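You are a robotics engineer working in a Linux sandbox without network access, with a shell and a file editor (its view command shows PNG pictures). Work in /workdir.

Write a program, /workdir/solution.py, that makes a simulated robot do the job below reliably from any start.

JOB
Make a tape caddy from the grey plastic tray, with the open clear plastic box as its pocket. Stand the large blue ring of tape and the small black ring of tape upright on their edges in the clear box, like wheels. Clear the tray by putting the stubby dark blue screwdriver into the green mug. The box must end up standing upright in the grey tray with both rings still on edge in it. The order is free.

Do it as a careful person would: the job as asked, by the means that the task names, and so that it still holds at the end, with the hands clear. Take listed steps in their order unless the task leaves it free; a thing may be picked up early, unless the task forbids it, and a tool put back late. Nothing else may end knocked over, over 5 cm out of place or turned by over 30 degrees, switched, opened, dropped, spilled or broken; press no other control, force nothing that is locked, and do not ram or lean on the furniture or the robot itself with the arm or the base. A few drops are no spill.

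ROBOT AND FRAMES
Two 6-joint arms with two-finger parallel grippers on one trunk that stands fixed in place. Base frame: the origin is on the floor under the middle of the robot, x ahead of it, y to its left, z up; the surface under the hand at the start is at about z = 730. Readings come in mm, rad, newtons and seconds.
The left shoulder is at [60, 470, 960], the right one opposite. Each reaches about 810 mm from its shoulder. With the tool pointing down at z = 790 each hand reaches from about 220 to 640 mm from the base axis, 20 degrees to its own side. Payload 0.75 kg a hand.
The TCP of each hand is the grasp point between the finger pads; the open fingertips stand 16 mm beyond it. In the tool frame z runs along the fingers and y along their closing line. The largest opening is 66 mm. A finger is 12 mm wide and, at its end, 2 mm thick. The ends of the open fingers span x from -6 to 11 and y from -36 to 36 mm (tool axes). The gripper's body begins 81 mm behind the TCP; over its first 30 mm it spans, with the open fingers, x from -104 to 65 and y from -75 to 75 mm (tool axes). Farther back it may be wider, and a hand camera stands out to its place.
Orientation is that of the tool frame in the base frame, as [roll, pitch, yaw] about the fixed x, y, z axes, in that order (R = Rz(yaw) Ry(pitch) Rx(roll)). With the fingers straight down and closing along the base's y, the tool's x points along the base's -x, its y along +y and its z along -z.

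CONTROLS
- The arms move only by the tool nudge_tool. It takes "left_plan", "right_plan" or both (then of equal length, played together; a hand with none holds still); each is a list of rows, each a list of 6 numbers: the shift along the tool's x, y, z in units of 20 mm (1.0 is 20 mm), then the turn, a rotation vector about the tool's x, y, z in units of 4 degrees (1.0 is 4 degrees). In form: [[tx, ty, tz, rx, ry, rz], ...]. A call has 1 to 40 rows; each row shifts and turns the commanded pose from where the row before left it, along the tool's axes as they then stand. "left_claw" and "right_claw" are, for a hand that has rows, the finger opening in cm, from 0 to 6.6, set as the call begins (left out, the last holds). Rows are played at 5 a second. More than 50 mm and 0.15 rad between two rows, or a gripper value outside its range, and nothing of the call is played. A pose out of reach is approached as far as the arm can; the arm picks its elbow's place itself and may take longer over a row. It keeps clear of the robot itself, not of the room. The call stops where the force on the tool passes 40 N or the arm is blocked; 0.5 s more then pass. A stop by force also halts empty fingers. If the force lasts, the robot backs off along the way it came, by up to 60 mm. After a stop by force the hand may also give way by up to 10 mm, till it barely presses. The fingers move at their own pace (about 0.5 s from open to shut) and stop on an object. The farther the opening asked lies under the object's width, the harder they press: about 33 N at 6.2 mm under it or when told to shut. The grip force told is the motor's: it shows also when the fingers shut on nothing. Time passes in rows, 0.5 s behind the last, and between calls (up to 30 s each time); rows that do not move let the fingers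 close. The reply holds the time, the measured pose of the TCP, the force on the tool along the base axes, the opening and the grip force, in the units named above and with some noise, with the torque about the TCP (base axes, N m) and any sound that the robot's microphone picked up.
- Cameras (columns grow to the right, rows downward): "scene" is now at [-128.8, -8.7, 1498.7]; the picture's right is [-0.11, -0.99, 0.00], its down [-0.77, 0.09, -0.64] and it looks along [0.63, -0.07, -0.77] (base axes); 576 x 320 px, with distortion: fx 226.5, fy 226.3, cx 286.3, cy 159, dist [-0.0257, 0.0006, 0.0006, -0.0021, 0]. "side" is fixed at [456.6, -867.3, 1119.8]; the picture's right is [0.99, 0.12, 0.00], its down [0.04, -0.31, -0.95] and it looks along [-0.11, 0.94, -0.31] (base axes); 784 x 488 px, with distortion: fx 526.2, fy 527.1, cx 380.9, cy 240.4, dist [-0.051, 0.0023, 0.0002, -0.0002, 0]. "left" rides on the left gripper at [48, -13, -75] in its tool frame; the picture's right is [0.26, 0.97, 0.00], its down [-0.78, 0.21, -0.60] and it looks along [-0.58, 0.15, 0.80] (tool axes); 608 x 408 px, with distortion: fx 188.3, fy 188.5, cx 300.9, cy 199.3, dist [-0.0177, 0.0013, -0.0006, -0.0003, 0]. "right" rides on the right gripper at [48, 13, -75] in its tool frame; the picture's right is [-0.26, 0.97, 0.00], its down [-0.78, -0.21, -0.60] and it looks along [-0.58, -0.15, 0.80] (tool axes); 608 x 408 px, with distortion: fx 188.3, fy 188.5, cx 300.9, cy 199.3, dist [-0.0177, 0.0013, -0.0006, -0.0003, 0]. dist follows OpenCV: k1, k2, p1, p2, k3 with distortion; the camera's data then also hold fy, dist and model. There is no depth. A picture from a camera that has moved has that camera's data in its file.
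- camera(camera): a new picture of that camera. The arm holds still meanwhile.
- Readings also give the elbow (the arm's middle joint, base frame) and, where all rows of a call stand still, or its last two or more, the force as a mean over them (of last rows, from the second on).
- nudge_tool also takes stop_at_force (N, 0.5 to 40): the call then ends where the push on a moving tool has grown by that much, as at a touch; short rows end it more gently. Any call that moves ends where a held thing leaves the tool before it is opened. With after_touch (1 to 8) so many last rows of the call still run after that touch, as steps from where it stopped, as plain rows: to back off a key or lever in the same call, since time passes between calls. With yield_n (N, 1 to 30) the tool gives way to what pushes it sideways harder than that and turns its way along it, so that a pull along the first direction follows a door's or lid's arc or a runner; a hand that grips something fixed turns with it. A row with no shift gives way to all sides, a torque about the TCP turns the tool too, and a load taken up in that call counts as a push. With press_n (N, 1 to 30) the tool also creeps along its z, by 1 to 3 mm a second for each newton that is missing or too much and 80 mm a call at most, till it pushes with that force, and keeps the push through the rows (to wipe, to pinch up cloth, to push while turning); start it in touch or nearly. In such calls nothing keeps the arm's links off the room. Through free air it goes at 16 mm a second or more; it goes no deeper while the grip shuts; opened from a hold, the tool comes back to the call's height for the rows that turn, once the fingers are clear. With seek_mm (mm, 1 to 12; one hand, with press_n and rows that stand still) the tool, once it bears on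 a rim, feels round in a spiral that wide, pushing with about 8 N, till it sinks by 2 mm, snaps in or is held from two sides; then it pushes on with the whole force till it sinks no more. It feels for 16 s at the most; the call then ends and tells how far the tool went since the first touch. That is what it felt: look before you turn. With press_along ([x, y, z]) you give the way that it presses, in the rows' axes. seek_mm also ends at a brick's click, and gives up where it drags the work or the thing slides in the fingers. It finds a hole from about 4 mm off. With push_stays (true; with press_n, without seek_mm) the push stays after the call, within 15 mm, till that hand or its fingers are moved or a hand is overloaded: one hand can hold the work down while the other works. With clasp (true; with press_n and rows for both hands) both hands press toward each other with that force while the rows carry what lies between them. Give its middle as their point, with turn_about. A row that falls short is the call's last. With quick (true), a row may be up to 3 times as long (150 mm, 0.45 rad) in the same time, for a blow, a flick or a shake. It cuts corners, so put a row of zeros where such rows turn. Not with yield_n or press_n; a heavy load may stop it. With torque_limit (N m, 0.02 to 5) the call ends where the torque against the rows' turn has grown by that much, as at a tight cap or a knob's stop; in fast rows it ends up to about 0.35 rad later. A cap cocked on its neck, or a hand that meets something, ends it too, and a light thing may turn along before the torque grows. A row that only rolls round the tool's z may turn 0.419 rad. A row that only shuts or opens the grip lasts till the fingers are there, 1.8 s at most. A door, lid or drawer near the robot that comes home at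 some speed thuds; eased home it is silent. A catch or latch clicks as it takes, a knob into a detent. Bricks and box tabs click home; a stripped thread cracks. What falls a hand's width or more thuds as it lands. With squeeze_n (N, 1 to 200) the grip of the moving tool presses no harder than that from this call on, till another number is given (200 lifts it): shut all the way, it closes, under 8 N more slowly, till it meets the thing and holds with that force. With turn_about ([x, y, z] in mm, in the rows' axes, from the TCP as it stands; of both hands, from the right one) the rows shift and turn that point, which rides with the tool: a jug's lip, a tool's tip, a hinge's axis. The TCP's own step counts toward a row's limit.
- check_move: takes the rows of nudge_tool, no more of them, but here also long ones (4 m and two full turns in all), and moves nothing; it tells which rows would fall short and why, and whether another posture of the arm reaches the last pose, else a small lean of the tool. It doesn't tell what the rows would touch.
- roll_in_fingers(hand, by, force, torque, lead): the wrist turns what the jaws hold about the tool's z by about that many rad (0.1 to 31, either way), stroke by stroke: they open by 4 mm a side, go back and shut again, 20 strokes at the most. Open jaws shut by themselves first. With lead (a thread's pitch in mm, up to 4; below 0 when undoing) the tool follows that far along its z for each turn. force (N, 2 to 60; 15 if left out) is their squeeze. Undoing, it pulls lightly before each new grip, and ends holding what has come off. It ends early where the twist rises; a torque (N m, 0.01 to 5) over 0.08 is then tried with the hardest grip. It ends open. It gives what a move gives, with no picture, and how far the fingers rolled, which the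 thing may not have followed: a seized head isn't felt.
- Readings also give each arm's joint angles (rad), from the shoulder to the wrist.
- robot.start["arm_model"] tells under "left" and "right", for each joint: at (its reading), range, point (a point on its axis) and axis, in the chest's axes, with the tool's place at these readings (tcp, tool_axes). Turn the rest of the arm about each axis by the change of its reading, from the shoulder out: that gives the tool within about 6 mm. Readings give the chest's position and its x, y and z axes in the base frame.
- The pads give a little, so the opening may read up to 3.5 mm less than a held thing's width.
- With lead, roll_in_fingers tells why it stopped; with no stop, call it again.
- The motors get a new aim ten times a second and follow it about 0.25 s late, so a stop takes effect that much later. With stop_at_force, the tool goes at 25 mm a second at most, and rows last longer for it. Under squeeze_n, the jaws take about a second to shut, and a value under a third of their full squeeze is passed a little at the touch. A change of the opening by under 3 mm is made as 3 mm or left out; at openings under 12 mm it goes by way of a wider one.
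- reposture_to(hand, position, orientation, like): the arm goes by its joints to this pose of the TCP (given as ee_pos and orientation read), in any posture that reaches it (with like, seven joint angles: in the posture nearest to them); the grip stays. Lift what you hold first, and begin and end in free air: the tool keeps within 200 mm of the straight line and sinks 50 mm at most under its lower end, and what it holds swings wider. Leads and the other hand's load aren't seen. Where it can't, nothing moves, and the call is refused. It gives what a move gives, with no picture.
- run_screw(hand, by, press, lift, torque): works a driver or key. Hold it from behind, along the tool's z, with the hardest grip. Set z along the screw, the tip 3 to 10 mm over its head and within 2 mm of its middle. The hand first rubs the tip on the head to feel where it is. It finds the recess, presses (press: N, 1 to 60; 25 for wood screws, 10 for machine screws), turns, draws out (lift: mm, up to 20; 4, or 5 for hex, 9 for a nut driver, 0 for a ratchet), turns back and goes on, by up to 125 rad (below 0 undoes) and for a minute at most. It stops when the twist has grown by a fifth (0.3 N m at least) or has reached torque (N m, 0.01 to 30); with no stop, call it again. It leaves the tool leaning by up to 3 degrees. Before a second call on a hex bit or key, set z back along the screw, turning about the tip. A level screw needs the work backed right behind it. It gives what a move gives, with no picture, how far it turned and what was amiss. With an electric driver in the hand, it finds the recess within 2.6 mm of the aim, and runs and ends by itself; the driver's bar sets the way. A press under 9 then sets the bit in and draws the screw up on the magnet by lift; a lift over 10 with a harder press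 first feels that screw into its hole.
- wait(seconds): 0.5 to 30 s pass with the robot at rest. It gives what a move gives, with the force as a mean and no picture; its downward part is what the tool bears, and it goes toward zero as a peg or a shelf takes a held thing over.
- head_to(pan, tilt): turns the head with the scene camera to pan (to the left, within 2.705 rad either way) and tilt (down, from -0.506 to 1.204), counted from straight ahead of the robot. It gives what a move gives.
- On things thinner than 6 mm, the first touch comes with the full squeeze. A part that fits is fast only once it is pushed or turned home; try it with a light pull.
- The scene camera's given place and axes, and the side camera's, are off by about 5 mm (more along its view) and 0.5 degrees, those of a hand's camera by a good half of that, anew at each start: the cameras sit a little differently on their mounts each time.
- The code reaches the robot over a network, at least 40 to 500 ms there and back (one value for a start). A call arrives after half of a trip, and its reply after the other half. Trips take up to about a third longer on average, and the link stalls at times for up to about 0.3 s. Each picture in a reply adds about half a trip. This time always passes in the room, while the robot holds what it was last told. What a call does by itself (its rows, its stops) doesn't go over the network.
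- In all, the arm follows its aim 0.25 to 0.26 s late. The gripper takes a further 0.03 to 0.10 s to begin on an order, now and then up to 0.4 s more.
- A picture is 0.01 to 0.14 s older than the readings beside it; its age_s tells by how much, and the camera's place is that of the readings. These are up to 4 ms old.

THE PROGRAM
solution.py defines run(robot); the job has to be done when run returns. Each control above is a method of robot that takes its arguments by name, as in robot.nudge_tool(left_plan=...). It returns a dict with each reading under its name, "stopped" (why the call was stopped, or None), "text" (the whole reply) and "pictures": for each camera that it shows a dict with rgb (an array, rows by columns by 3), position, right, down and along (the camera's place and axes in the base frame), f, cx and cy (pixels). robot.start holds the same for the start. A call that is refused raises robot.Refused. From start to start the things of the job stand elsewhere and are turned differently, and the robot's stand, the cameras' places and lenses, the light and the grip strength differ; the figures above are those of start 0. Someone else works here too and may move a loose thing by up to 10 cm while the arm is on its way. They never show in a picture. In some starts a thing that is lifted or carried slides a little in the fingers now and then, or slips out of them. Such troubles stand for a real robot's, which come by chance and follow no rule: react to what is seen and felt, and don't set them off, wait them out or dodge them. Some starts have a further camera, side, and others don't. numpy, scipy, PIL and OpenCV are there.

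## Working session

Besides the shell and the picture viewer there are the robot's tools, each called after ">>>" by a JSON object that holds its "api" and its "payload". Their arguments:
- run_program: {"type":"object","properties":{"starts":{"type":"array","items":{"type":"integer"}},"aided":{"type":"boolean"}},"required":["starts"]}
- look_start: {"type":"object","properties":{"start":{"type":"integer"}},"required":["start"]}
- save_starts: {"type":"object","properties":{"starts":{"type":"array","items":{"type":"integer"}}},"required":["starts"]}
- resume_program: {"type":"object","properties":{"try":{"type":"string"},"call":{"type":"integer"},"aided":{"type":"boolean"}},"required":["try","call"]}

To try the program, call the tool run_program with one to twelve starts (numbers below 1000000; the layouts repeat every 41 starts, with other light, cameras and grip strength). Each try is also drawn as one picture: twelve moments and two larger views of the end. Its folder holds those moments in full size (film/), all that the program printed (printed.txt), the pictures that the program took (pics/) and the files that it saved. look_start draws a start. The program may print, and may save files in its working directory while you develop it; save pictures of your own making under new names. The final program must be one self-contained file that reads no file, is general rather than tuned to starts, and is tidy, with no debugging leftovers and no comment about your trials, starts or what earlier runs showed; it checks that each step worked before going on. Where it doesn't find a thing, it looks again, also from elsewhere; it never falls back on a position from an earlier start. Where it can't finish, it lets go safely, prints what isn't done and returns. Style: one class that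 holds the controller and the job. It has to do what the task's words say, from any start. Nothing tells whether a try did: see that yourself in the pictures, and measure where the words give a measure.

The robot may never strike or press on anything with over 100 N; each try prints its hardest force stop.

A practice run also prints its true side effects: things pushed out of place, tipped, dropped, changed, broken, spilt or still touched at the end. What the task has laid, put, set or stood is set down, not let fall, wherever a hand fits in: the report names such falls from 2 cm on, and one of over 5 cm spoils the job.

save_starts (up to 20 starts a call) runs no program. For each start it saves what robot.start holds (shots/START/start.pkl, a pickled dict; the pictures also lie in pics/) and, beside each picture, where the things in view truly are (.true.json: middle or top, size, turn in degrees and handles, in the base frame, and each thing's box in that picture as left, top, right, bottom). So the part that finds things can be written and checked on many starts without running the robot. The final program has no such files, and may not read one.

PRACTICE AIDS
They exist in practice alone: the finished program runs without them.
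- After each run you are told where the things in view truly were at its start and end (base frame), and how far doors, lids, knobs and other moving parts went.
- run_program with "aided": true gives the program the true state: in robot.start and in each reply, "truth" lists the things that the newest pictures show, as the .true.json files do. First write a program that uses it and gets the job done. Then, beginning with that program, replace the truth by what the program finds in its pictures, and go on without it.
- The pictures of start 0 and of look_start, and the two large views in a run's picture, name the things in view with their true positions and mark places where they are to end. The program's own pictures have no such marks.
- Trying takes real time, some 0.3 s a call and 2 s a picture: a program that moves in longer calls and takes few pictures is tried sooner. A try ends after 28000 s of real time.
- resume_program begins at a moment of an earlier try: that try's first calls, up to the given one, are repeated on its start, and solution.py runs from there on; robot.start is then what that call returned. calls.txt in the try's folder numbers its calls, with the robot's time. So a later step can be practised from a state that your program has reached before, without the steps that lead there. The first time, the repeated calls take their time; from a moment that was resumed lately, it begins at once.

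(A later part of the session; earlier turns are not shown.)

```bash
cd /workdir/dev; sed -n 1,420p core.py
```

```text
"""Make a tape caddy: screwdriver into the mug, box into the tray, both rings on edge in the box.

Lengths are in mm. Poses are 4 x 4 matrices, small motions are six numbers (turn in rad, shift).
"""
from types import SimpleNamespace as Record

import cv2
import numpy as np
from numpy.linalg import inv, norm
from scipy.spatial.transform import Rotation

TABLE = 730.0
DEGREE = np.pi / 180
UPPER_ARM, FOREARM, HAND = 305.9, 300.0, 199.8
JOINT_LOW = np.array([-2.9, -1.0, 0.42, -2.9, 0.3, -2.95])
JOINT_HIGH = np.array([2.9, 1.36, 2.7, 2.9, 2.1, 2.95])
BLUE, DARK, GREEN, FAINT, HAZE = range(5)
PAD = np.array([3.0, 0, 8])
CELL, MAP_CORNER, MAP_SHAPE = 5, np.array([0, -900]), (200, 360)
MARGINS = (0, 5, 10, 15, 20, 30)
LEVER = np.array([100, 100, 100, 1, 1, 1])
WORKSPACE = (500, -160), (310, 580)
NO_MATCH = Record(quality=0, seen=0, score=0)
STRONGEST = np.array([np.inf, np.inf, np.inf, 10, 14])
ALWAYS, NEVER = np.array([0, 0, 0, 1.0]), np.array([0, 0, 0, -1.0])


def rigid(rotation, position):
    pose = np.zeros(np.shape(position)[:-1] + (4, 4))
    pose[..., :3, :3], pose[..., :3, 3], pose[..., 3, 3] = rotation, position, 1
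    return pose


def frame(x=0, y=0, z=0, yaw=0, pitch=0, roll=0):
    """The pose with this place and these angles (degrees); arrays give an array of poses."""
    values = np.stack(np.broadcast_arrays(x, y, z, yaw, pitch, roll), -1).astype(float)
    turn = Rotation.from_euler("ZYX", values[..., 3:].reshape(-1, 3), degrees=True)
    return rigid(turn.as_matrix().reshape(values.shape[:-1] + (3, 3)), values[..., :3])


def frames(**choices):
    """The poses for all combinations of the given choices."""
    grids = np.meshgrid(*choices.values(), indexing="ij")
    return frame(**{name: grid.ravel() for name, grid in zip(choices, grids)})


def twist(motion):
    return rigid(Rotation.from_rotvec(motion[..., :3]).as_matrix(), motion[..., 3:])


def untwist(pose):
    return np.concatenate([Rotation.from_matrix(pose[..., :3, :3]).as_rotvec(), pose[..., :3, 3]], -1)


def adjoint(pose):
    """Carries a small motion from the pose's own axes into its parent's."""
    turn = pose[:3, :3]
    return np.block([[turn, 0 * turn], [np.cross(pose[:3, 3], turn.T).T, turn]])


def apply(pose, points):
    return points @ np.swapaxes(pose[..., :3, :3], -1, -2) + pose[..., None, :3, 3]


def apart(pose, others):
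    """How much poses differ, with a turn counted as the shift that it causes at a hand's length."""
    return norm(untwist(inv(pose) @ others) * LEVER, axis=-1)


def variances(turn, shift):
    return np.diag(np.r_[np.ones(3) * turn * DEGREE, np.ones(3) * shift] ** 2)


def outline(half, radius, step=7.0):
    """Centres of curvature and headings of the normals around a rounded rectangle."""
    corners = np.array(half) * [[1, 1], [-1, 1], [-1, -1], [1, -1], [1, 1]]
    count = max(4, round(radius * np.pi / 2 / step))
    rows = []
    for k in range(4):
        rows += [(*corners[k], (k + (i + 0.5) / count) * np.pi / 2, np.pi / 4 / count) for i in range(count)]
        run = corners[k + 1] - corners[k]
        pieces = int(norm(run) / step)
        rows += [(*(corners[k] + run * (i + 0.5) / pieces), (k + 1) * np.pi / 2, 0) for i in range(pieces)]
    rows = np.array(rows)
    return rows[:, :2], rows[:, 2], rows[:, 3]


def around(heading, radial, axial):
    return np.c_[radial * np.cos(heading), radial * np.sin(heading), axial + 0 * heading]


def edge_rows(points, tangents, left, right, channel, sign):
    """Edge samples. One is seen where just one of the faces beside it looks at the camera."""
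    planes = [np.tile(face, (len(points), 1)) if np.ndim(face) == 1
              else np.c_[face, -np.sum(face * points, 1)] for face in (left, right)]
    return np.c_[points, tangents, planes[0], planes[1], np.tile([channel, sign, np.inf], (len(points), 1))]


def nearby(rows):
    """Marks edge samples as fine detail that shows only from close by."""
    return np.c_[rows[:, :-1], np.full(len(rows), 330)]


def loop(radius, height, channel, sign, half=(0, 0), angles=(None, 90), step=7.0):
    """A closed line with a contrast across it, seen from between two angles off the shape's axis."""
    centres, heading, _ = outline(half, radius, step)
    points = np.c_[centres, 0 * heading] + around(heading, radius, height)
    right, left = (NEVER if angle is None else around(heading, -np.cos(angle * DEGREE), np.sin(angle * DEGREE))
                   for angle in angles)
    return edge_rows(points, around(heading + np.pi / 2, 1, 0), left, right, channel, sign)


def shell(profile, channel, half=(0, 0), step=7.0):
    """The possible silhouette of a body whose profile (radius, height) is swept round an outline."""
    profile = np.array(profile, float)
    centres, heading, facet = outline(half, profile[:, 0].max(), step)
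    base = np.c_[centres, 0 * heading]
    runs = np.diff(profile, axis=0)
    normals = np.r_[[[0, -1]], runs[:, ::-1] * [1, -1], [[0, 1]]]
    rows = [edge_rows(base + around(heading, *corner), around(heading + np.pi / 2, 1, 0),
                      around(heading, *normals[i + 1]), around(heading, *normals[i]), channel, 1)
            for i, corner in enumerate(profile)]
    for corner, run, normal in zip(profile, runs, normals[1:]):
        pieces = max(1, round(norm(run) / step))
        for i in range(pieces):
            points = base + around(heading, *(corner + run * (i + 0.5) / pieces))
            rows.append(edge_rows(points, around(heading, *run), around(heading - facet, *normal),
                                  around(heading + facet, *normal), channel, 1)[facet > 0])
    return np.vstack(rows)


def hold(rest, pads, opening, release, widths, cost=0, threaded=False, entry=None):
    """A way of gripping, given by poses of the pads over the spot that the thing rests on.

    A threaded grip has a finger through a ring's hole; the entry is a waypoint just before the grip.
    """
    return Record(grips=inv(rest) @ pads.reshape(-1, 4, 4) @ frame(*-PAD), opening=opening, release=release,
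                  widths=widths, cost=cost, threaded=threaded, entry=frame() if entry is None else entry)


def make_ring(name, radius, core, width, channel, tint):
    small, flat, upright = core < 30, frame(z=width / 2), frame(z=radius, pitch=90)
    heading = outline((0, 0), core, radius / 7)[1]
    holes = np.vstack([edge_rows(around(heading, core, side * width / 2), around(heading + np.pi / 2, 1, 0),
                                 np.array([0, 0, side, -width / 2 - 70]), NEVER, channel, -side) for side in (1, -1)])
    edges = [shell([(radius, -width / 2), (radius, width / 2)], channel, step=radius / 7),
             nearby(holes) if small else holes]
    walls = frames(y=(radius + core - 3) / 2 * np.array([-1, 1]), z=[14.5], pitch=[148, 154, 180, 206, 212])
    holds = [hold(upright, frame(z=2 * radius - 0.88 * (radius - core), yaw=90, pitch=180), 66,
                  width + (9 if small else 20), (width - 5, width + 3)),
             hold(flat, walls, *((28, 26) if small else (42, 40)), (radius - core - 4, radius - core + 9),
                  cost=3 * small, threaded=True)]
    if small:
        holds.append(hold(flat, frames(z=[13], pitch=[210, 214]), 66, 66, (2 * radius - 6, 2 * radius + 2),
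                          entry=frame(pitch=-212) @ frame(x=28) @ frame(pitch=212)))
    return Record(name=name, edges=np.vstack(edges), radius=radius, width=width, tint=(channel, tint),
                  sure=0.82 if small else 0.7, rough=0.5, rests=[(flat, 0), (upright, 180)], holds=holds,
                  symmetry=frames(yaw=np.arange(0, 360, 12), roll=[0, 180]), leans=frames(pitch=[12, 32, 52, 72]))


def make_driver():
    profile, rest = [(9, -5), (13.5, -2), (13, 6), (16.5, 18), (18, 31), (16, 41), (9, 47)], frame(z=16.5, pitch=90)
    grip, collar = shell(profile, DARK, step=5), shell(profile, BLUE, step=5)
    edges = [grip[grip[:, 2] > 6.5], collar[collar[:, 2] < 5.5], shell([(2.8, -47.5), (2.8, -33)], DARK, step=4),
             nearby(loop(13, 6.5, BLUE, -1, angles=(None, 170), step=5))]
    handle = frames(x=[26], z=[15], yaw=[0, 180], pitch=[138, 144, 152, 165, 180, 195, 208, 218])
    shaft = frame(x=-26, z=16, yaw=[0, 0, 0, 180, 180, 180], pitch=[145, 150, 155, 205, 210, 215])
    return Record(name="screwdriver", edges=np.vstack(edges), radius=48, tint=(BLUE, 1.5), sure=0.62, rough=1.5,
                  rests=[(rest, 360)], symmetry=frames(yaw=[0, -10, 10]), leans=frames(pitch=[50, 70, 90, 110, 130]),
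                  holds=[hold(rest, handle, 54, 54, (24, 40)),
                         hold(rest, shaft, 36, 16, (1.5, 10), cost=np.repeat([2.5, 1], 3))])


def make_box():
    edges = [loop(24.6, 59, HAZE, 1, (57, 21), (-89, 15)), nearby(loop(22.3, 59, FAINT, -1, (57, 21), (-89, 22))),
             loop(22.8, 60, FAINT, -1, (57, 21), (22, 89)), nearby(loop(19.2, 56.5, FAINT, 1, (57, 21), (-75, 8))),
             loop(14, 9, FAINT, -1, (54, 18), (-45, 18)), loop(17.5, 3, HAZE, 1, (54, 18), (8, 89))]
    walls = frames(x=[-25, 0, 25], y=[-38], z=[45], roll=[10])[:, None] @ frames(
        yaw=[0, 180], pitch=[154, 172, 188, 198, 206, 214])
    cost = np.repeat([0.4, 0, 0.4], 12) + np.tile([2, 0.3, 0, 0, 0, 0], 6)
    return Record(name="box", edges=np.vstack(edges), radius=88, tint=(FAINT, -99), sure=0.56, rough=1.0,
                  rests=[(frame(), 180)], symmetry=frames(yaw=[0, 180]), inside=(75, 40), height=61,
                  leans=frame(pitch=[12, 0], roll=[0, 16]), holds=[hold(frame(), walls, 36, 24, (1.5, 12), cost)])


def job_things():
    """The things' edges and colours, grips, and ways of resting, each with the turn after which it repeats."""
    wall = shell([(36.5, 2), (40, 92)], DARK)
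    rims = [loop(38.9, 94, DARK, -1, angles=(-10, 89)), loop(36.2, 93.6, DARK, 1, angles=(-60, 60))]
    tray = Record(name="tray", edges=shell([(11, 0), (14, 32)], DARK, (86, 61), 10), tint=(DARK, -0.6), sure=0.65,
                  rough=1.0, rests=[(frame(), 180)], inside=(97, 72), height=32)
    mug = Record(name="mug", edges=np.vstack([wall[wall[:, 2] < 90], *rims]), tint=(GREEN, 3), sure=0.56,
                 rough=1.0, rests=[(frame(), 0)], inside=35, height=95)
    return [tray, make_ring("blue ring", 55.8, 41.6, 25, BLUE, 2.5), make_ring("black ring", 31, 20.7, 19, DARK, 4),
            mug, make_driver(), make_box()]


def finger_lines(width):
    """Per finger, the ends of its tip edge, inner edge and outer edge as the hand camera sees them."""
    ends = np.array([[15.22, 0.27, 18.06], [5.77, -0.14, 14.86], [4.12, -1.48, 28.93],
                     [-26.14, 6.61, -56.56], [19.58, 22.93, -35.64], [4.91, -4.19, 32.92]])
    return [((ends + [0, width / 2, 0]) * [1, side, 1]).reshape(3, 2, 3) for side in (-1, 1)]


def finger_edges(width):
    rows = []
    for side, lines in zip((-1, 1), finger_lines(width)):
        for (a, b), span in zip(lines, ((0.3, 0.7, 3), (0.08, 0.8, 10), (0.25, 0.93, 10))):
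            points = a + np.linspace(*span)[:, None] * (b - a)
            rows.append(edge_rows(points, np.tile((b - a) * side, (len(points), 1)), ALWAYS, NEVER, DARK, 1))
    return np.vstack(rows)


def finger_points(width):
    sections = np.array([[-80, -26, 24, 7, 30], [-57, -26, 24, 6.6, 30], [-35, -19, 20, 4.5, 23], [16, -4, 10, 0, 2.5]])
    rows = [[np.interp(z, sections[:, 0], column) for column in sections.T] for z in range(-80, 17, 12)]
    return np.array([[x, side * (width / 2 + y), z] for z, *spans in rows
                     for x in spans[:2] for y in spans[2:] for side in (-1, 1)])


def hand_points(side):
    """Points on the gripper's body: rail, camera, camera bracket and wrist."""
    blocks = [frames(x=[-28, 4, 36], y=np.linspace(-75, 75, 9), z=[-81, -111]),
              frames(x=[36, 50, 64], y=side * 13 + np.array([-14, 0, 14]), z=[-64, -90]),
              frames(x=[-106, -86, -66], y=[-24, 0, 24], z=[-95, -130]),
              frames(yaw=np.arange(0, 360, 45), z=np.arange(-240, -120, 28)) @ frame(x=36)]
    return np.vstack([block[:, :3, 3] for block in blocks])


class Failed(Exception):
    """A step did not work out; the job goes on from what is seen next."""


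class Caddy:
    def __init__(self, robot):
        self.robot = robot
        self.reading = robot.start
        self.things = job_things()
        self.tray, self.blue, self.black, self.mug, self.driver, self.box = self.things
        for thing in self.things:
            thing.pose, thing.mark, thing.tried, thing.bumps = None, None, [], 0
            thing.carried = thing.checked = thing.lost = thing.propped = thing.unplanned = False
            thing.body = np.unique(thing.edges[:, :3].round(), axis=0)
        self.mug.body = np.vstack([self.mug.body, loop(68, 75, DARK, 1)[:, :3]])
        self.driver.holder, self.box.holder = self.mug, self.tray
        self.black.holder = self.blue.holder = self.box
        self.clutter = np.zeros(MAP_SHAPE, np.float32)
        self.errors, self.prior, self.covariance = np.zeros(0), np.zeros((0, 0)), np.zeros((0, 0))
        self.sightings, self.views, self.whites = [], [], {}
        self.scene_slots = self.add_unknowns(variances(0.5, 5))
        self.right, self.left = self.hands = [self.make_hand(name) for name in ("right", "left")]

    # ---------------------------------------------------------------- arms

    def make_hand(self, name):
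        start = self.robot.start
        hand = Record(name=name, held=None, hold=None, grip=None, bias=np.zeros((2, 6)), alignment=0.5, sightings=[],
                      body=hand_points(1 if name == "right" else -1),
                      shoulder=np.array(start["arm_model"][name]["point"][1]) + start["chest position"])
        spread = np.r_[np.array([0.8, 0.6, 0.6, 2.5, 1.8, 2.8]) * DEGREE, 4, 4, 4, [0.2 * DEGREE] * 3, 3, 2.5, 3.5]
        hand.slots = self.add_unknowns(np.diag(spread ** 2))
        hand.command = self.read_pose(hand)
        hand.mount = inv(hand.command) @ self.told_pose(start["pictures"][name])
        return hand

    def read_pose(self, hand):
        turn = Rotation.from_euler("xyz", self.reading[hand.name + "_orientation"])
        return rigid(turn.as_matrix(), np.array(self.reading[hand.name + "_ee_pos"]))

    def width(self, hand):
        return self.reading[hand.name + "_width"]

    @staticmethod
    def forward(hand, joints):
        """The tool pose that the robot reads at these joint angles."""
        q = np.moveaxis(joints, -1, 0) / DEGREE
        return (frame(*hand.shoulder, yaw=q[0], pitch=q[1]) @ frame(z=UPPER_ARM, pitch=q[2])
                @ frame(z=FOREARM, yaw=q[3], pitch=q[4]) @ frame(z=HAND, yaw=q[5]))

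    @staticmethod
    def inverse(hand, pose):
        """Joint angles for tool poses as read, with the elbow up; out of reach the arm is straight."""
        wrist = pose[..., :3, 3] - HAND * pose[..., :3, 2] - hand.shoulder
        heading = np.arctan2(wrist[..., 1], wrist[..., 0])
        bend = np.arccos(np.clip((np.sum(wrist ** 2, -1) - UPPER_ARM ** 2 - FOREARM ** 2)
                                 / (2 * UPPER_ARM * FOREARM), -1, 1))
        lean = (np.arctan2(norm(wrist[..., :2], axis=-1), wrist[..., 2])
                - np.arctan2(FOREARM * np.sin(bend), UPPER_ARM + FOREARM * np.cos(bend)))
        rest = np.swapaxes(frame(yaw=heading / DEGREE, pitch=(lean + bend) / DEGREE), -1, -2) @ pose
        return np.stack([heading, lean, bend, np.arctan2(rest[..., 1, 2], rest[..., 0, 2]),
                         np.arccos(np.clip(rest[..., 2, 2], -1, 1)),
                         np.arctan2(rest[..., 2, 1], -rest[..., 2, 0])], -1)

    def true_pose(self, hand, joints, errors=None):
        errors = self.errors[hand.slots] if errors is None else errors
        return rigid(np.eye(3), errors[..., 6:9]) @ self.forward(hand, joints + errors[..., :6])

    def joints_for(self, hand, pose):
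        errors = self.errors[hand.slots]
        return self.inverse(hand, frame(*-errors[6:9]) @ pose) - errors[:6]

    def joints(self, hand):
        return self.inverse(hand, self.read_pose(hand))

    def tool(self, hand):
        return self.true_pose(hand, self.joints(hand))

    # ---------------------------------------------------------------- calibration

    def add_unknowns(self, covariance):
        """Makes room for more errors to be estimated, and returns their places."""
        old, new = len(self.errors), len(covariance)
        self.errors = np.r_[self.errors, np.zeros(new)]
        self.prior, self.covariance = np.pad(self.prior, (0, new)), np.pad(self.covariance, (0, new))
        self.prior[old:, old:], self.covariance[old:, old:] = inv(covariance), covariance
        return np.arange(old, old + new)

    def locate(self, view):
        """Sets the view's camera pose, how it changes with each error, and how uncertain it is."""
        view.slots = view.hand.slots if view.hand else self.scene_slots
        trials = self.errors[view.slots] + 1e-5 * np.eye(len(view.slots) + 1, len(view.slots), -1)
        base = self.true_pose(view.hand, view.joints, trials) @ view.hand.mount if view.hand else view.told
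        poses = base @ twist(trials[:, -6:])
        view.pose, view.slopes = poses[0], untwist(inv(poses[0]) @ poses[1:]).T / 1e-5
        view.doubt = view.slopes @ self.covariance[np.ix_(view.slots, view.slots)] @ view.slopes.T

    def note(self, view, thing, match, trusted):
        """Keeps a sighting of a resting thing; if a trusted one shows it moved, it becomes a new landmark."""
        lever = adjoint(inv(match.pose) @ view.pose)
        wobble = lever @ variances(0.15, 0.8) @ lever.T + variances(0.3, 0.4)
        information = match.information * 0.3 * match.quality ** 4
        weight = np.linalg.solve(np.eye(6) + information @ wobble, information)
        for fresh in (thing.mark is None, True):
            if fresh and not trusted:
                return
            if fresh:
                slots = self.add_unknowns(self.freedom(match.rest, 100, 60, match.propped))
                thing.mark = Record(pose=match.rest, slots=slots)
            slots = np.r_[view.slots, thing.mark.slots]
            slopes = np.c_[-lever @ view.slopes, np.eye(6)]
            miss = match.pull - untwist(inv(match.pose) @ thing.mark.pose @ twist(self.errors[thing.mark.slots]))
            doubt = slopes @ self.covariance[np.ix_(slots, slots)] @ slopes.T
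            if fresh or miss @ np.linalg.solve(np.eye(6) + weight @ doubt, weight @ miss) < 40:
                break
        self.sightings.append((slots, slopes, miss + slopes @ self.errors[slots], weight))
        self.calibrate()
        self.locate(view)

    def calibrate(self):
        """Fits the arms' and cameras' errors and the things' places to all sightings so far."""
        for turn in range(4):
            normal, pull = self.prior.copy(), np.zeros(len(self.errors))
            for slots, slopes, goal, weight in self.sightings + self.right.sightings + self.left.sightings:
                miss = goal - slopes @ self.errors[slots]
                weighted = slopes.T @ weight / (1 + (turn > 0) * miss @ weight @ miss / 20)
                normal[np.ix_(slots, slots)] += weighted @ slopes
                pull[slots] += weighted @ goal
            self.covariance = inv(normal)
            self.errors = self.covariance @ pull
        for thing in self.things:
            if thing.mark:
                thing.pose = thing.mark.pose @ twist(self.errors[thing.mark.slots])

    def calibrate_fingers(self, view):
        """Ties a hand's camera to its open fingers, by the one picture in which they show best."""
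        hand, whole = view.hand, Record(**{**vars(view), "hidden": view.hidden * 0})
        tool = self.true_pose(hand, view.joints)
        match = max((self.fit(whole, finger_edges(view.width), 0, start, variances(0.3, 4), (14, 10, 6, 3, 3, 2))
                     for start in tool @ frames(z=[0, -6, 6])), key=lambda match: match.quality)
        if match.quality > hand.alignment:
            slots, slopes = view.slots[-6:], -adjoint(inv(match.pose) @ view.pose)
            goal = match.pull - untwist(inv(match.pose) @ tool) + slopes @ self.errors[slots]
            weight = np.linalg.solve(np.eye(6) + match.information @ variances(0.1, 0.4), match.information)
            hand.alignment, hand.sightings = match.quality, [(slots, slopes, goal, weight)]

    # ---------------------------------------------------------------- pictures

    @staticmethod
    def told_pose(picture):
        axes = Rotation.from_matrix(np.array([picture["right"], picture["down"], picture["along"]]).T)
        return rigid(axes.as_matrix(), np.array(picture["position"]))

    def take(self, hand=None):
        name = hand.name if hand else "scene"
        return self.make_view(self.robot.camera(camera=name)["pictures"][name], hand)

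    def make_view(self, picture, hand):
        """A picture without distortion, as contrast channels, with the fingers marked as hiding."""
        lens = np.array([[picture["f"], 0, picture["cx"]], [0, picture.get("fy", picture["f"]), picture["cy"]],
                         [0, 0, 1]])
        rgb = cv2.undistort(picture["rgb"].astype(np.float32), lens, np.array(picture.get("dist", [0.0] * 5)))
        view = Record(hand=hand, lens=lens, told=self.told_pose(picture), hidden=np.ones(rgb.shape[:2], np.uint8))
        view.hidden[3:-3, 3:-3] = 0
        if hand:
            view.joints, view.width = self.inverse(hand, view.told @ inv(hand.mount)), self.width(hand)
        self.locate(view)
        if hand:
            self.hide_fingers(view)
        view.covered = view.hidden
        rgb = cv2.GaussianBlur(rgb, (0, 0), 0.7)
        colour = rgb / self.table_white(view, rgb)
        red, green, blue = np.moveaxis(colour, -1, 0)
        light = colour.mean(2)
        view.channels = np.dstack([np.maximum(blue - red, 0) / (light + 0.35) / 0.075, -np.log(red + 0.25) / 0.08,
                                   (green - (red + blue) / 2) / (light + 0.15) / 0.05, -np.log(light + 0.05) / 0.008,
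                                   -np.log(np.abs(light - 0.8) + 0.2) / 0.024])
        view.bare = (light > 0.68) & (np.ptp(colour, axis=2) < 0.16)
        return view

    def hide_fingers(self, view):
        mask = np.zeros_like(view.hidden)
        for tip, inner, outer in finger_lines(view.width):
            ends = np.array([outer[0], outer[0] + 0.8 * (outer[1] - outer[0]), tip[0], tip[1],
                             inner[0] + 0.2 * (inner[1] - inner[0]), inner[1]])
            corners = self.pixels(view, apply(self.true_pose(view.hand, view.joints), ends))[0]
            corners[[0, -1]] += 20 * (corners[[0, -1]] - corners[[1, -2]])
            cv2.fillConvexPoly(mask, cv2.convexHull(corners.round().astype(np.int32)), 1)
        view.hidden |= cv2.dilate(mask, np.ones((11, 11), np.uint8))

    def table_white(self, view, rgb):
```

```bash
cd /workdir/dev; sed -n 420,880p core.py
```

```text
    def table_white(self, view, rgb):
        """The table's colour in this camera, from its first picture."""
        name = view.hand.name if view.hand else "scene"
        if name not in self.whites:
            spots = frames(x=np.arange(300, 650, 10), y=np.arange(-450, 300, 10), z=TABLE)[:, :3, 3]
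            place, shown = self.pixels(view, spots)
            colours = rgb[place[shown, 1].astype(int), place[shown, 0].astype(int)]
            self.whites[name] = np.median(colours[colours.sum(1) >= np.median(colours.sum(1))], 0)
        return self.whites[name]

    @staticmethod
    def pixels(view, points):
        """Where points lie in a picture, and whether they are in its open part."""
        local = (points - view.pose[:3, 3]) @ (view.pose[:3, :3] @ view.lens.T)
        place = local[..., :2] / np.maximum(local[..., 2:], 1)
        cell = np.clip(place + 0.5, 0, np.array(view.hidden.shape[::-1]) - 1).astype(int)
        return place, (local[..., 2] > 20) & (view.hidden[cell[..., 1], cell[..., 0]] == 0)

    def trace(self, view, edges, poses):
        """The edge samples that show at each of these poses, with their outward normals in the picture."""
        eyes = inv(poses) @ view.pose[:, 3]
        sides = (eyes @ edges[:, 6:10].T > 0).astype(np.int8) - (eyes @ edges[:, 10:14].T > 0)
        which, sample = np.nonzero(sides * (norm(eyes, axis=1, keepdims=True) < edges[:, 16]))
        points = apply(poses, edges[:, :3])[which, sample]
        tangents = (edges[:, 3:6] @ np.swapaxes(poses[:, :3, :3], 1, 2))[which, sample]
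        planes = np.cross(points - view.pose[:3, 3], tangents) * sides[which, sample, None]
        normals = planes @ view.pose[:3, :2]
        size = norm(normals, axis=1, keepdims=True) + 1e-9
        place, shown = self.pixels(view, points)
        return Record(which=which, points=points, place=place, shown=shown, normals=normals / size,
                      planes=planes / size, channel=edges[sample, 14].astype(int), sign=edges[sample, 15])

    @staticmethod
    def slopes_across(view, line, reach):
        """The contrast across each edge sample, in half-pixel steps along its normal."""
        steps = np.arange(-reach - 1.5, reach + 1.51, 0.5)
        spots = (line.place[:, None] + steps[:, None] * line.normals[:, None]).astype(np.float32)
        along = np.float32(line.normals[:, None, ::-1] * [1, -1] * (2 if view.hand else 0.7))
        values = sum(cv2.remap(view.channels, spots + side * along, None, cv2.INTER_LINEAR) for side in (-1, 0, 1))
        values = values[np.arange(len(spots)), :, line.channel] / 3
        hidden = cv2.remap(view.hidden, spots, None, cv2.INTER_NEAREST, borderValue=1)[:, 2:-2]
        return (values[:, :-4] - values[:, 4:]) / 2 * line.sign[:, None] * (hidden == 0)

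    def find_edges(self, view, line, reach):
        """How far along each normal the likeliest edge lies, and how strong it is."""
        slope, steps = self.slopes_across(view, line, reach), np.arange(-reach, reach + 0.1, 0.5)
        before, peak, after = slope[:, :-2], slope[:, 1:-1], slope[:, 2:]
        strength = np.maximum(peak, 0) * (peak >= before) * (peak > after) * (before * after != 0)
        strength *= peak < STRONGEST[line.channel, None]
        best = np.arange(len(slope)), np.argmax(strength / (strength + 1.5) * (1 - 0.5 * (steps / reach) ** 2), 1)
        bend = np.minimum(before[best] - 2 * peak[best] + after[best], -1e-6)
        offset = steps[best[1]] + np.clip((before[best] - after[best]) / bend / 4, -0.5, 0.5)
        return offset, strength[best]

    def fit(self, view, edges, rough, start, doubt, reaches=(7, 5, 3, 3)):
        """Lays a shape on the picture's edges, moving it no more than its doubt makes likely."""
        pose, prior = start, inv(doubt)
        for reach in reaches:
            line = self.trace(view, edges, pose[None])
            if line.shown.sum() < 12:
                return NO_MATCH
            depth = (line.points - view.pose[:3, 3]) @ view.pose[:3, 2]
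            planes = line.planes @ pose[:3, :3] * (view.lens[0, 0] / np.maximum(depth, 20))[:, None]
            leeway = np.hypot(1, rough * norm(planes, axis=1))
            offset, strength = self.find_edges(view, line, reach + round(np.median(leeway[line.shown]) - 1))
            slopes = np.c_[np.cross(apply(inv(pose), line.points), planes), planes]
            shaded = (line.points[:, 2] < TABLE + 6) & (line.channel < FAINT)
            worth = line.shown * np.where(shaded, 0.1, 1)
            trust = worth * np.clip(strength - 0.25, 0, 1) * min(1, 60 / worth.sum())
            strayed, step = untwist(inv(start) @ pose), np.zeros(6)
            for turn in range(6):
                scale = np.maximum(0.8 * leeway, reach * 0.6 ** turn)
                weight = trust / leeway ** 2 / (1 + ((offset - slopes @ step) / scale) ** 2) ** 2
                information, pull = slopes.T * weight @ slopes / 0.6, slopes.T @ (weight * offset) / 0.6
                step = np.linalg.solve(information + prior, pull - prior @ strayed)
            pose = pose @ twist(step)
        close = np.abs(offset - slopes @ step) < leeway * np.where(shaded, 2.2, 1.1)
        agree = close * np.clip(2 * strength - 0.5, 0, 1)
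        line.place += (slopes @ step)[:, None] * line.normals
        contrast = self.slopes_across(view, line, 0)[:, 1]
        signed = np.clip(contrast / 0.8, -1, 1) * (contrast < STRONGEST[line.channel])
        quality, seen = (signed + agree) @ worth / worth.sum() / 2, line.shown.mean()
        strayed = untwist(inv(start) @ pose)
        return Record(pose=pose, quality=quality, seen=seen, information=information,
                      score=quality * seen ** 0.3 - strayed @ prior @ strayed / 200,
                      pull=np.linalg.solve(information + prior / 100, pull - information @ step))

    def vote(self, view, edges, poses, step):
        """How well the picture's edges back each pose, give or take a step."""
        distance = np.median(norm(poses[:, :3, 3] - view.pose[:3, 3], axis=1))
        slack = int(np.clip(round(0.7 * step * view.lens[0, 0] / distance), 1, 6))
        maps = np.zeros((5, 16) + view.hidden.shape, np.uint8)
        for channel in np.unique(edges[:, 14]).astype(int):
            smooth = cv2.GaussianBlur(view.channels[..., channel], (0, 0), 0.3 * slack)
            across, down = (cv2.Sobel(smooth, cv2.CV_32F, *order) / -8 for order in ((1, 0), (0, 1)))
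            size = np.hypot(across, down) + 1e-6
            peak = cv2.dilate(size, np.ones((3, 3), np.uint8))
            crest = (size >= 0.8 * peak) & (peak < STRONGEST[channel])
            strength = (np.clip(1.3 * size - 0.3, 0, 1) * 255 * crest).astype(np.uint8)
            for k, angle in enumerate(np.arange(16) * np.pi / 8):
                facing = across * np.cos(angle) + down * np.sin(angle) > 0.93 * size
                maps[channel, k] = cv2.dilate(strength * facing, np.ones((2 * slack + 1,) * 2, np.uint8))
        scores = []
        for part in np.array_split(poses, 1 + len(poses) * len(edges) // 600000):
            line = self.trace(view, edges, part)
            outward, cell = (line.normals * line.sign[:, None])[line.shown], (line.place[line.shown] + 0.5).astype(int)
            sector = np.round(np.arctan2(outward[:, 1], outward[:, 0]) * 8 / np.pi).astype(int) % 16
            backing = maps[line.channel[line.shown], sector, cell[:, 1], cell[:, 0]] / 255 - 0.35
            scores.append(np.bincount(line.which[line.shown], backing, len(part))
                          / np.maximum(np.bincount(line.which, minlength=len(part)), 1))
        return np.concatenate(scores)

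    # ---------------------------------------------------------------- finding things

    @staticmethod
    def freedom(pose, shift, turn, propped):
        """The doubt about a resting thing: it may shift and turn; only a propped one may also tip and rise."""
        axes, (tip, rise) = np.kron(np.eye(2), pose[:3, :3]), (15, 20) if propped else (0.4, 0.5)
        return axes.T @ variances(np.array([tip, tip, turn]), np.array([shift, shift, rise])) @ axes

    @staticmethod
    def beyond(holder, points):
        """How far points lie outside the opening of the tray, the box or the mug, seen from above."""
        if holder.pose is None:
            return np.full(np.shape(points)[:-1], np.inf)
        local = np.abs((points - holder.pose[:3, 3]) @ holder.pose[:3, :2])
        return (local - holder.inside).max(-1) if np.ndim(holder.inside) else norm(local, axis=-1) - holder.inside

    def support(self, thing, points):
        """The height of what a thing rests on at these places."""
        holders = [holder for holder in (self.tray, self.box) if holder is not thing and thing is not self.tray]
        return TABLE + sum(4.0 * (self.beyond(holder, points) < 0) for holder in holders)

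    def settled(self, thing, pose):
        """The resting pose nearest to this one."""
        rest = max((rest for rest, _ in thing.rests), key=lambda r: -abs(abs(r[2, 2]) - abs(pose[2, 2])))
        axis = pose[:3, 2]
        level = np.array([0, 0, np.sign(axis[2])]) if abs(rest[2, 2]) > 0.5 else axis * [1, 1, 0] / norm(axis[:2])
        turn = Rotation.from_rotvec(np.cross(axis, level) * np.arccos(min(1, axis @ level))
                                    / max(norm(np.cross(axis, level)), 1e-9)).as_matrix()
        return rigid(turn @ pose[:3, :3], np.r_[pose[:2, 3], self.support(thing, pose[:3, 3]) + rest[2, 3]])

    def fit_resting(self, view, thing, pose, propped):
        """Fits a thing as resting level or, if it may be propped and that fits clearly better, as such."""
        lever = adjoint(inv(pose) @ view.pose)
        doubt = lever @ (view.doubt + variances(0.2, 1)) @ lever.T + self.freedom(pose, 8, 8, propped)
        match = self.fit(view, thing.edges, thing.rough, pose, doubt, (10, 7) * propped + (7, 5, 3, 3))
        if match is NO_MATCH:
            return match
        match.rest, match.propped = self.settled(thing, match.pose), propped
        if propped:
            level = self.fit_resting(view, thing, match.rest, False)
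            if level.quality > match.quality - 0.12 or apply(match.pose, thing.body)[:, 2].min() < TABLE - 8:
                return level
            match.rest, match.score = match.pose, match.score - 0.1
        return match

    @staticmethod
    def attitudes(thing, propped):
        """Sets of poses of a thing over a spot: as it rests there, or leaning on or lying upon something."""
        for rest, period in thing.rests:
            yield frame(yaw=np.arange(-period / 2, period / 2 + 1e-6, 10)) @ rest, False
        if propped:
            poses = frames(yaw=np.arange(0, 360, 15))[:, None] @ thing.leans
            lowest = apply(poses, thing.body)[..., 2].min(-1)
            for lift in (0, 25, 55):
                yield (frame(z=lift - lowest) @ poses).reshape(-1, 4, 4), True

    def believable(self, view, thing, points):
        """Whether a view is from near enough and, for the clear box, steep enough to tell a thing's place."""
        rays = view.pose[:3, 3] - points - [0, 0, 20]
        lengths = norm(rays, axis=-1)
        return (lengths < 380) & (rays[..., 2] > lengths * (0.75 if thing is self.box else 0.2))

    def search(self, view, thing, centre, span):
        """The best match for a thing resting anyhow within a span about a centre."""
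        step = 6 if max(span) < 150 else 8
        spots = frames(x=centre[0] + np.arange(-span[0], span[0] + 1, step),
                       y=centre[1] + np.arange(-span[1], span[1] + 1, step))
        spots[:, 2, 3] = self.support(thing, spots[:, :3, 3])
        middles = spots[:, :3, 3] + [0, 0, 25]
        place = self.pixels(view, middles)[0]
        shown = np.all((place > 0) & (place < view.hidden.shape[::-1]), 1)
        if view.hand:
            shown &= self.believable(view, thing, spots[:, :3, 3])
        plain = (view.channels[..., thing.tint[0]] < thing.tint[1]) | (view.hidden > 0)
        away = cv2.distanceTransform(plain.astype(np.uint8), cv2.DIST_L2, 3)[tuple(place[shown].astype(int).T[::-1])]
        spots = spots[shown][away * norm(middles[shown] - view.pose[:3, 3], axis=1) / view.lens[0, 0] < 55]
        matches = [NO_MATCH]
        for attitudes, propped in self.attitudes(thing, thing.propped and bool(view.hand)) if len(spots) else []:
            poses = (spots[:, None] @ attitudes).reshape(-1, 4, 4)
            scores = self.vote(view, thing.edges[::2 + propped], poses, step)
            for _ in range(4):
                best = poses[np.argmax(scores)]
                if scores.max() < 0.05:
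                    break
                matches.append(self.fit_resting(view, thing, best, propped))
                scores[norm((poses - best)[:, :3] * [40, 40, 40, 1], axis=(1, 2)) < 18] = 0
        return max(matches, key=lambda match: match.score * (match.seen > 0.5))

    def cover(self, view, thing):
        """The part of a picture that a thing may cover."""
        mask, points = np.zeros_like(view.hidden), apply(thing.pose, thing.edges[:, :3])
        points = points[(points - view.pose[:3, 3]) @ view.pose[:3, 2] > 20]
        if len(points):
            cv2.fillConvexPoly(mask, cv2.convexHull(self.pixels(view, points)[0].astype(np.int32)), 1)
        return cv2.dilate(mask, np.ones((5, 5), np.uint8))

    def hide_others(self, view, thing):
        """Marks the parts of a picture where other things may cover this one."""
        view.hidden, eye = view.covered.copy(), view.pose[:3, 3]
        for other in (self.blue, self.black, self.mug, self.driver):
            if other is thing or other.pose is None or other.carried or thing.pose is None:
                continue
            if other is self.driver and self.in_place(other):
                continue
            if thing is self.box or thing is self.tray or norm(other.pose[:3, 3] - eye) < norm(thing.pose[:3, 3] - eye):
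                view.hidden |= self.cover(view, other)

    def recognise(self, view, thing, wanted):
        """A thing's match where it is expected or, if it is wanted or has gone from there, farther off."""
        self.hide_others(view, thing)
        areas = [WORKSPACE] * wanted
        if thing.pose is not None:
            centre = thing.pose[:2, 3]
            match = self.fit_resting(view, thing, thing.pose, thing.propped and bool(view.hand))
            shortfall = 0.2 if match.seen > 0.7 else 0.35 if wanted and match.seen > 0.45 else np.inf
            gone = match.quality < thing.sure - shortfall and bool(self.believable(view, thing, thing.pose[:3, 3]))
            if gone or (wanted and match.quality < 0.8):
                other = self.search(view, thing, centre, (45, 45))
                match = other if other.quality > thing.sure and other.score > match.score + 0.04 else match
            if match.seen > 0.35 and match.quality > thing.sure - 0.11:
                return match
            thing.checked, thing.lost = thing.checked and not gone, thing.lost or gone
            if match.seen < 0.5 and not thing.lost:
                return None
            areas = [(centre, (130, 130))] * (gone or wanted) + areas
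        for centre, span in areas:
            match = self.search(view, thing, centre, span)
            if match.seen > 0.6 and match.quality > thing.sure:
                return match
        return None

    def collar_in_mug(self, view):
        """Whether the screwdriver is not known to be elsewhere, and its dark blue collar shows in the mug."""
        if not (self.driver.pose is None or self.driver.lost or self.in_place(self.driver)):
            return False
        spots = apply(self.mug.pose, frames(x=np.arange(-33, 34, 2), y=np.arange(-33, 34, 2), z=93)[:, :3, 3])
        place, shown = self.pixels(view, spots[self.beyond(self.mug, spots) < -2])
        colours = view.channels[tuple((place[shown] + 0.5).astype(int).T[::-1])]
        return np.sum((colours[:, BLUE] > 3) & (colours[:, DARK] > 2)) > 0.025 * len(place)

    def observe(self, view, wanted):
        """Follows all things that the view shows, searches it for the wanted ones, and names those seen.

        A thing that turns up far from where it was counts as seen only once a second view bears that out.
        """
        seen = []
        for thing in self.things:
            if thing is self.driver and not thing.carried and self.mug.name in seen and self.collar_in_mug(view):
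                thing.pose, thing.mark = self.mug.pose @ frame(z=54, pitch=180), None
                thing.checked, thing.lost, thing.propped = True, False, False
                seen.append(thing.name)
            elif not (thing.carried or (thing is self.driver and thing.checked and self.in_place(thing))):
                match = self.recognise(view, thing, thing.name in wanted)
                if match:
                    close = bool(self.believable(view, thing, match.rest[:3, 3]))
                    expected = thing.pose is not None and bool(norm((match.rest - thing.pose)[:2, 3]) < 130)
                    self.note(view, thing, match, close or (thing.name in wanted and not view.hand))
                    thing.checked &= expected
                    if close and expected:
                        thing.checked, thing.lost, thing.propped = True, False, match.propped
                        seen.append(thing.name)
        view.hidden = view.covered
        return seen

    def look(self, hand=None, *wanted):
        """Takes a picture, learns all it can from it, and tells whether the wanted things were seen."""
        view = self.take(hand)
        if hand and hand.held:
            self.check_grip(view)
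        elif hand and hand.alignment < 0.75 and view.width > 64:
            self.calibrate_fingers(view)
        seen = self.observe(view, [thing.name for thing in wanted])
        self.views.append(Record(**{**vars(view), "channels": None}))
        return all(thing.name in seen for thing in wanted)

    def fit_held(self, view, slides):
        """The best match for the held thing, starting from each of these slides between the pads."""
        thing, pads = view.hand.held, view.hand.grip @ frame(*PAD)
        doubt = adjoint(pads) @ variances(np.array([4, 8, 4]), np.array([5, 1.5, 5])) @ adjoint(pads).T
        starts = self.true_pose(view.hand, view.joints) @ frame(*PAD) @ slides @ inv(pads)
        return max((self.fit(view, thing.edges, thing.rough, start, doubt, (16, 10, 6, 4, 3)) for start in starts),
                   key=lambda match: match.score)

    def check_grip(self, view):
        """Measures how the held thing sits in the fingers; the clear box needs stronger evidence than the rest."""
        hand, thing = view.hand, view.hand.held
        if view.width < 1:
            raise self.loss(hand)
        margin, least = (0.2, thing.sure) if thing is self.box else (0, thing.sure - 0.12)
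        tool, best = self.true_pose(hand, view.joints), self.fit_held(view, frames(x=[0]))
        for slides, enough in ((frames(x=[-7, 0, 7], z=[0, 8], pitch=[-40, -25, -12, 0, 12, 25, 40]), 0.05),
                               (frames(x=[-20, -10, 0, 10, 20], z=[0, 12, 24], pitch=[-20, 0, 20]), -0.12)):
            if best.quality < thing.sure + enough:
                slid = self.fit_held(view, slides)
                best = slid if slid.score > best.score + margin else best
        if best.quality > least:
            hand.grip = inv(best.pose) @ tool
        thing.pose = tool @ inv(hand.grip)
        if thing is not self.box:
            view.covered = view.covered | self.cover(view, thing)

    def viewpoint(self, hand, thing, point):
        """A clear pose that shows a point from above, beside any load, unlike the hand's latest views."""
        aims = frames(x=[-15], y=[-100, 100], z=[170, 210]) if hand.held else frames(z=[150, 190])
        attitudes = frames(yaw=np.arange(0, 360, 20), pitch=[150, 165, 180, 195, 210, 225])
        poses = (frame(*point) @ attitudes[:, None] @ inv(aims)).reshape(-1, 4, 4)
        joints, rays = self.joints_for(hand, poses), (poses @ hand.mount)[:, :3, 3] - point
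        cost = self.strain(hand, poses, 66) + np.minimum(self.strain(hand, frame(z=-45) @ poses, 66), 4)
        cost += 0.15 * np.abs(joints - self.joints(hand)).max(1)
        cost += 12 * np.maximum(0, 0.88 - rays[:, 2] / norm(rays, axis=1))
        sight = point + rays[:, None] * np.linspace(0.1, 0.5, 17)[:, None]
        cost += 1.5 * (self.heights(0, thing)[self.cells(sight)] > sight[..., 2] + 20).any(1)
        if hand.held:
            cost += 4 * ((inv(poses) @ np.r_[point, 1])[:, 1] * inv(hand.grip)[1, 3] > 1500)
            cost[self.clearance(self.heights(), apply(poses @ inv(hand.grip), hand.held.body[::3])) < 15] = np.inf
        for view in self.views[-8:]:
            if view.hand is hand:
                cost += np.exp(-norm((joints - view.joints) * [2, 1, 1, 2, 2, 0.7], axis=1))
        return Record(hand=hand, pose=poses[np.argmin(cost)], cost=cost.min() + 1.5 * self.parked(hand))

    def visit(self, thing, point, hands):
        """Looks for a thing at a place, with the hand that gets the better view."""
        best = min((self.viewpoint(hand, thing, point) for hand in hands), key=lambda option: option.cost)
        if not np.isfinite(best.cost):
            return False
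        self.make_way(best.hand)
        self.travel(best.hand, best.pose)
        return self.look(best.hand, thing)

    def seek(self, thing):
        """Looks for a thing where it was; then, lying anyhow, where the head shows it and all over the table."""
        for from_head in (False, True):
            if from_head:
                thing.lost, thing.propped = True, bool(thing.tried)
                self.park(*self.hands)
                self.look(None, thing)
            if thing.pose is not None and any(self.visit(thing, thing.pose[:3, 3], self.hands) for _ in range(3)):
                return True
        spots = frames(x=[330, 560], y=[-650, -450, -250, -50, 130, 300], z=TABLE)[:, :3, 3]
        spots = sorted(spots, key=lambda spot: spot[1] if thing.pose is None else norm(spot - thing.pose[:3, 3]))
        for spot in spots:
            before = thing.mark
            if self.visit(thing, spot, self.hands) or (
                    thing.mark is not before and self.visit(thing, thing.pose[:3, 3], self.hands)):
                return True
        return False

    def verify(self, *things):
        """Seeks those of the things that have not been seen since they may last have moved."""
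        return all(thing.checked or self.seek(thing) for thing in things)

    def survey(self):
        """Finds the things, maps the table and learns both arms' errors from a round of views."""
        for hand in self.hands:
            self.attempt(self.take_over, hand)
        self.attempt(self.park, *self.hands)
        self.order(self.robot.head_to, pan=-0.1, tilt=0.9)
        self.look(None, *self.things)
        for hand, things in ((self.left, [self.mug, self.blue, self.mug, self.blue]),
                             (self.right, [self.box, self.tray, self.black, self.blue, self.driver, self.box])):
            for thing in things:
                self.map_table()
                if thing.pose is not None:
                    self.attempt(self.visit, thing, thing.pose[:3, 3], [hand])

    # ---------------------------------------------------------------- free space

    @staticmethod
    def cells(points):
        index = np.clip((points[..., :2] - MAP_CORNER) / CELL + 0.5, 0, np.array(MAP_SHAPE) - 1).astype(int)
        return index[..., 0], index[..., 1]

    @staticmethod
    def widen(heights, margin):
        size = 2 * round(margin / CELL) + 1
        return cv2.dilate(heights, cv2.getStructuringElement(cv2.MORPH_ELLIPSE, (size, size)))

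    def map_table(self):
        """Finds how high other objects may stand at each place: up to where bare table shows behind."""
        self.clutter[:] = 300
        for thing in self.things:
            if thing.pose is not None:
                mask = np.zeros(MAP_SHAPE, np.uint8)
                corners = np.stack(self.cells(apply(thing.pose, thing.edges[:, :3]))[::-1], 1)
                self.clutter[self.widen(cv2.fillConvexPoly(mask, cv2.convexHull(corners), 1), 12) > 0] = 0
        for view in self.views:
            self.locate(view)
            bare = cv2.erode(view.bare.astype(np.uint8), np.ones((2 + bool(view.hand),) * 2, np.uint8)) > 0
            for height in (0, 10, 20, 30, 45, 60, 80, 100, 125, 150, 180, 220):
                index = np.argwhere(self.clutter > height * 1.15)
                points = np.c_[index * CELL + MAP_CORNER, np.full(len(index), TABLE + height)]
                place, free = self.pixels(view, points)
                free[free] = bare[tuple((place[free] + 0.5).astype(int).T[::-1])]
                self.clutter[tuple(index[free].T)] = height * 1.15

    def heights(self, limit=300, without=None):
        """The map of all that stands on the table, with unknown objects cut off at a limit."""
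        heights = np.minimum(self.clutter, limit) + np.float32(TABLE)
        heights[:165 // CELL + 1] = 835
        for thing in self.things:
            if thing.pose is not None and thing is not without and not thing.carried:
                points = apply(thing.pose, thing.body)
                np.maximum.at(heights, self.cells(points), points[:, 2])
        return cv2.morphologyEx(heights, cv2.MORPH_CLOSE, np.ones((2, 2), np.uint8))

    def clearance(self, heights, points):
        """The least distance of each set of points from the map, up to the widest margin."""
        widened = np.dstack([self.widen(heights, margin) for margin in MARGINS])
        over = (points[..., 2:].astype(np.float32) - widened[self.cells(points)]).min(-2)
        return np.minimum(np.maximum(over, (-np.inf, *MARGINS[:-1])).min(-1), MARGINS[-1])

    def strain(self, hand, poses, opening, without=None):
        """How awkward tool poses are for reach and room; infinite where they are impossible."""
        cost = np.full(poses.shape[:-2], np.inf)
        able = poses[..., 2, 2] < -0.1
        if not able.any():
            return cost
        joints = self.joints_for(hand, poses[able])
        room = np.minimum(joints - JOINT_LOW, JOINT_HIGH - joints)
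        cost[able] = np.where(room.min(-1) < 0, np.inf,
                              np.maximum(0, 1 - room / 0.3) ** 2 @ [1, 1, 3, 1, 1, 1] + 0.05 * joints[:, 3] ** 2)
        for limit, worst in ((30, np.inf), (300, 3)):
            heights = self.heights(limit, without)
            for points, allowance, least, good in ((hand.body, 0, 4, 25), (finger_points(opening), 6, 0, 10)):
                able = np.isfinite(cost)
                gap = self.clearance(heights - allowance, apply(poses[able], points))
                cost[able] += np.where(gap < least, worst, 1.5 * np.maximum(0, 1 - gap / good) ** 2)
        return cost

    def rim_strain(self, hand, poses, opening, holder):
        """How near tool poses come to the wall of the holder that they reach into."""
        points = apply(poses, np.vstack([hand.body, finger_points(opening)]))
        outside = self.beyond(holder, points)
        gap = np.maximum(np.abs(outside - 9) - 9, points[..., 2] - holder.pose[2, 3] - holder.height).min(-1)
        return np.where(gap < -3, np.inf, 2 * np.maximum(0, 1 - gap / 10) ** 2)

    def open_spots(self, thing):
        """Places on the table with room for a thing, and how cramped each is."""
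        room = cv2.distanceTransform((self.heights(without=thing) < TABLE + 3).astype(np.uint8), cv2.DIST_L2, 5) * CELL
        spots = frames(x=np.arange(260, 660, 20), y=np.arange(-560, 320, 20), z=TABLE)
        spare = room[self.cells(spots[:, :3, 3])] - thing.radius - 8
        keep = (spare > 0) & (self.beyond(self.tray, spots[:, :3, 3]) > 0)
        return spots[keep], 2 * np.maximum(0, 1 - spare[keep] / 45) ** 2

    # ---------------------------------------------------------------- moving

    @staticmethod
    def lag(hand, joints, way):
        """How far each joint trails its command through weight and friction, moving this way."""
```

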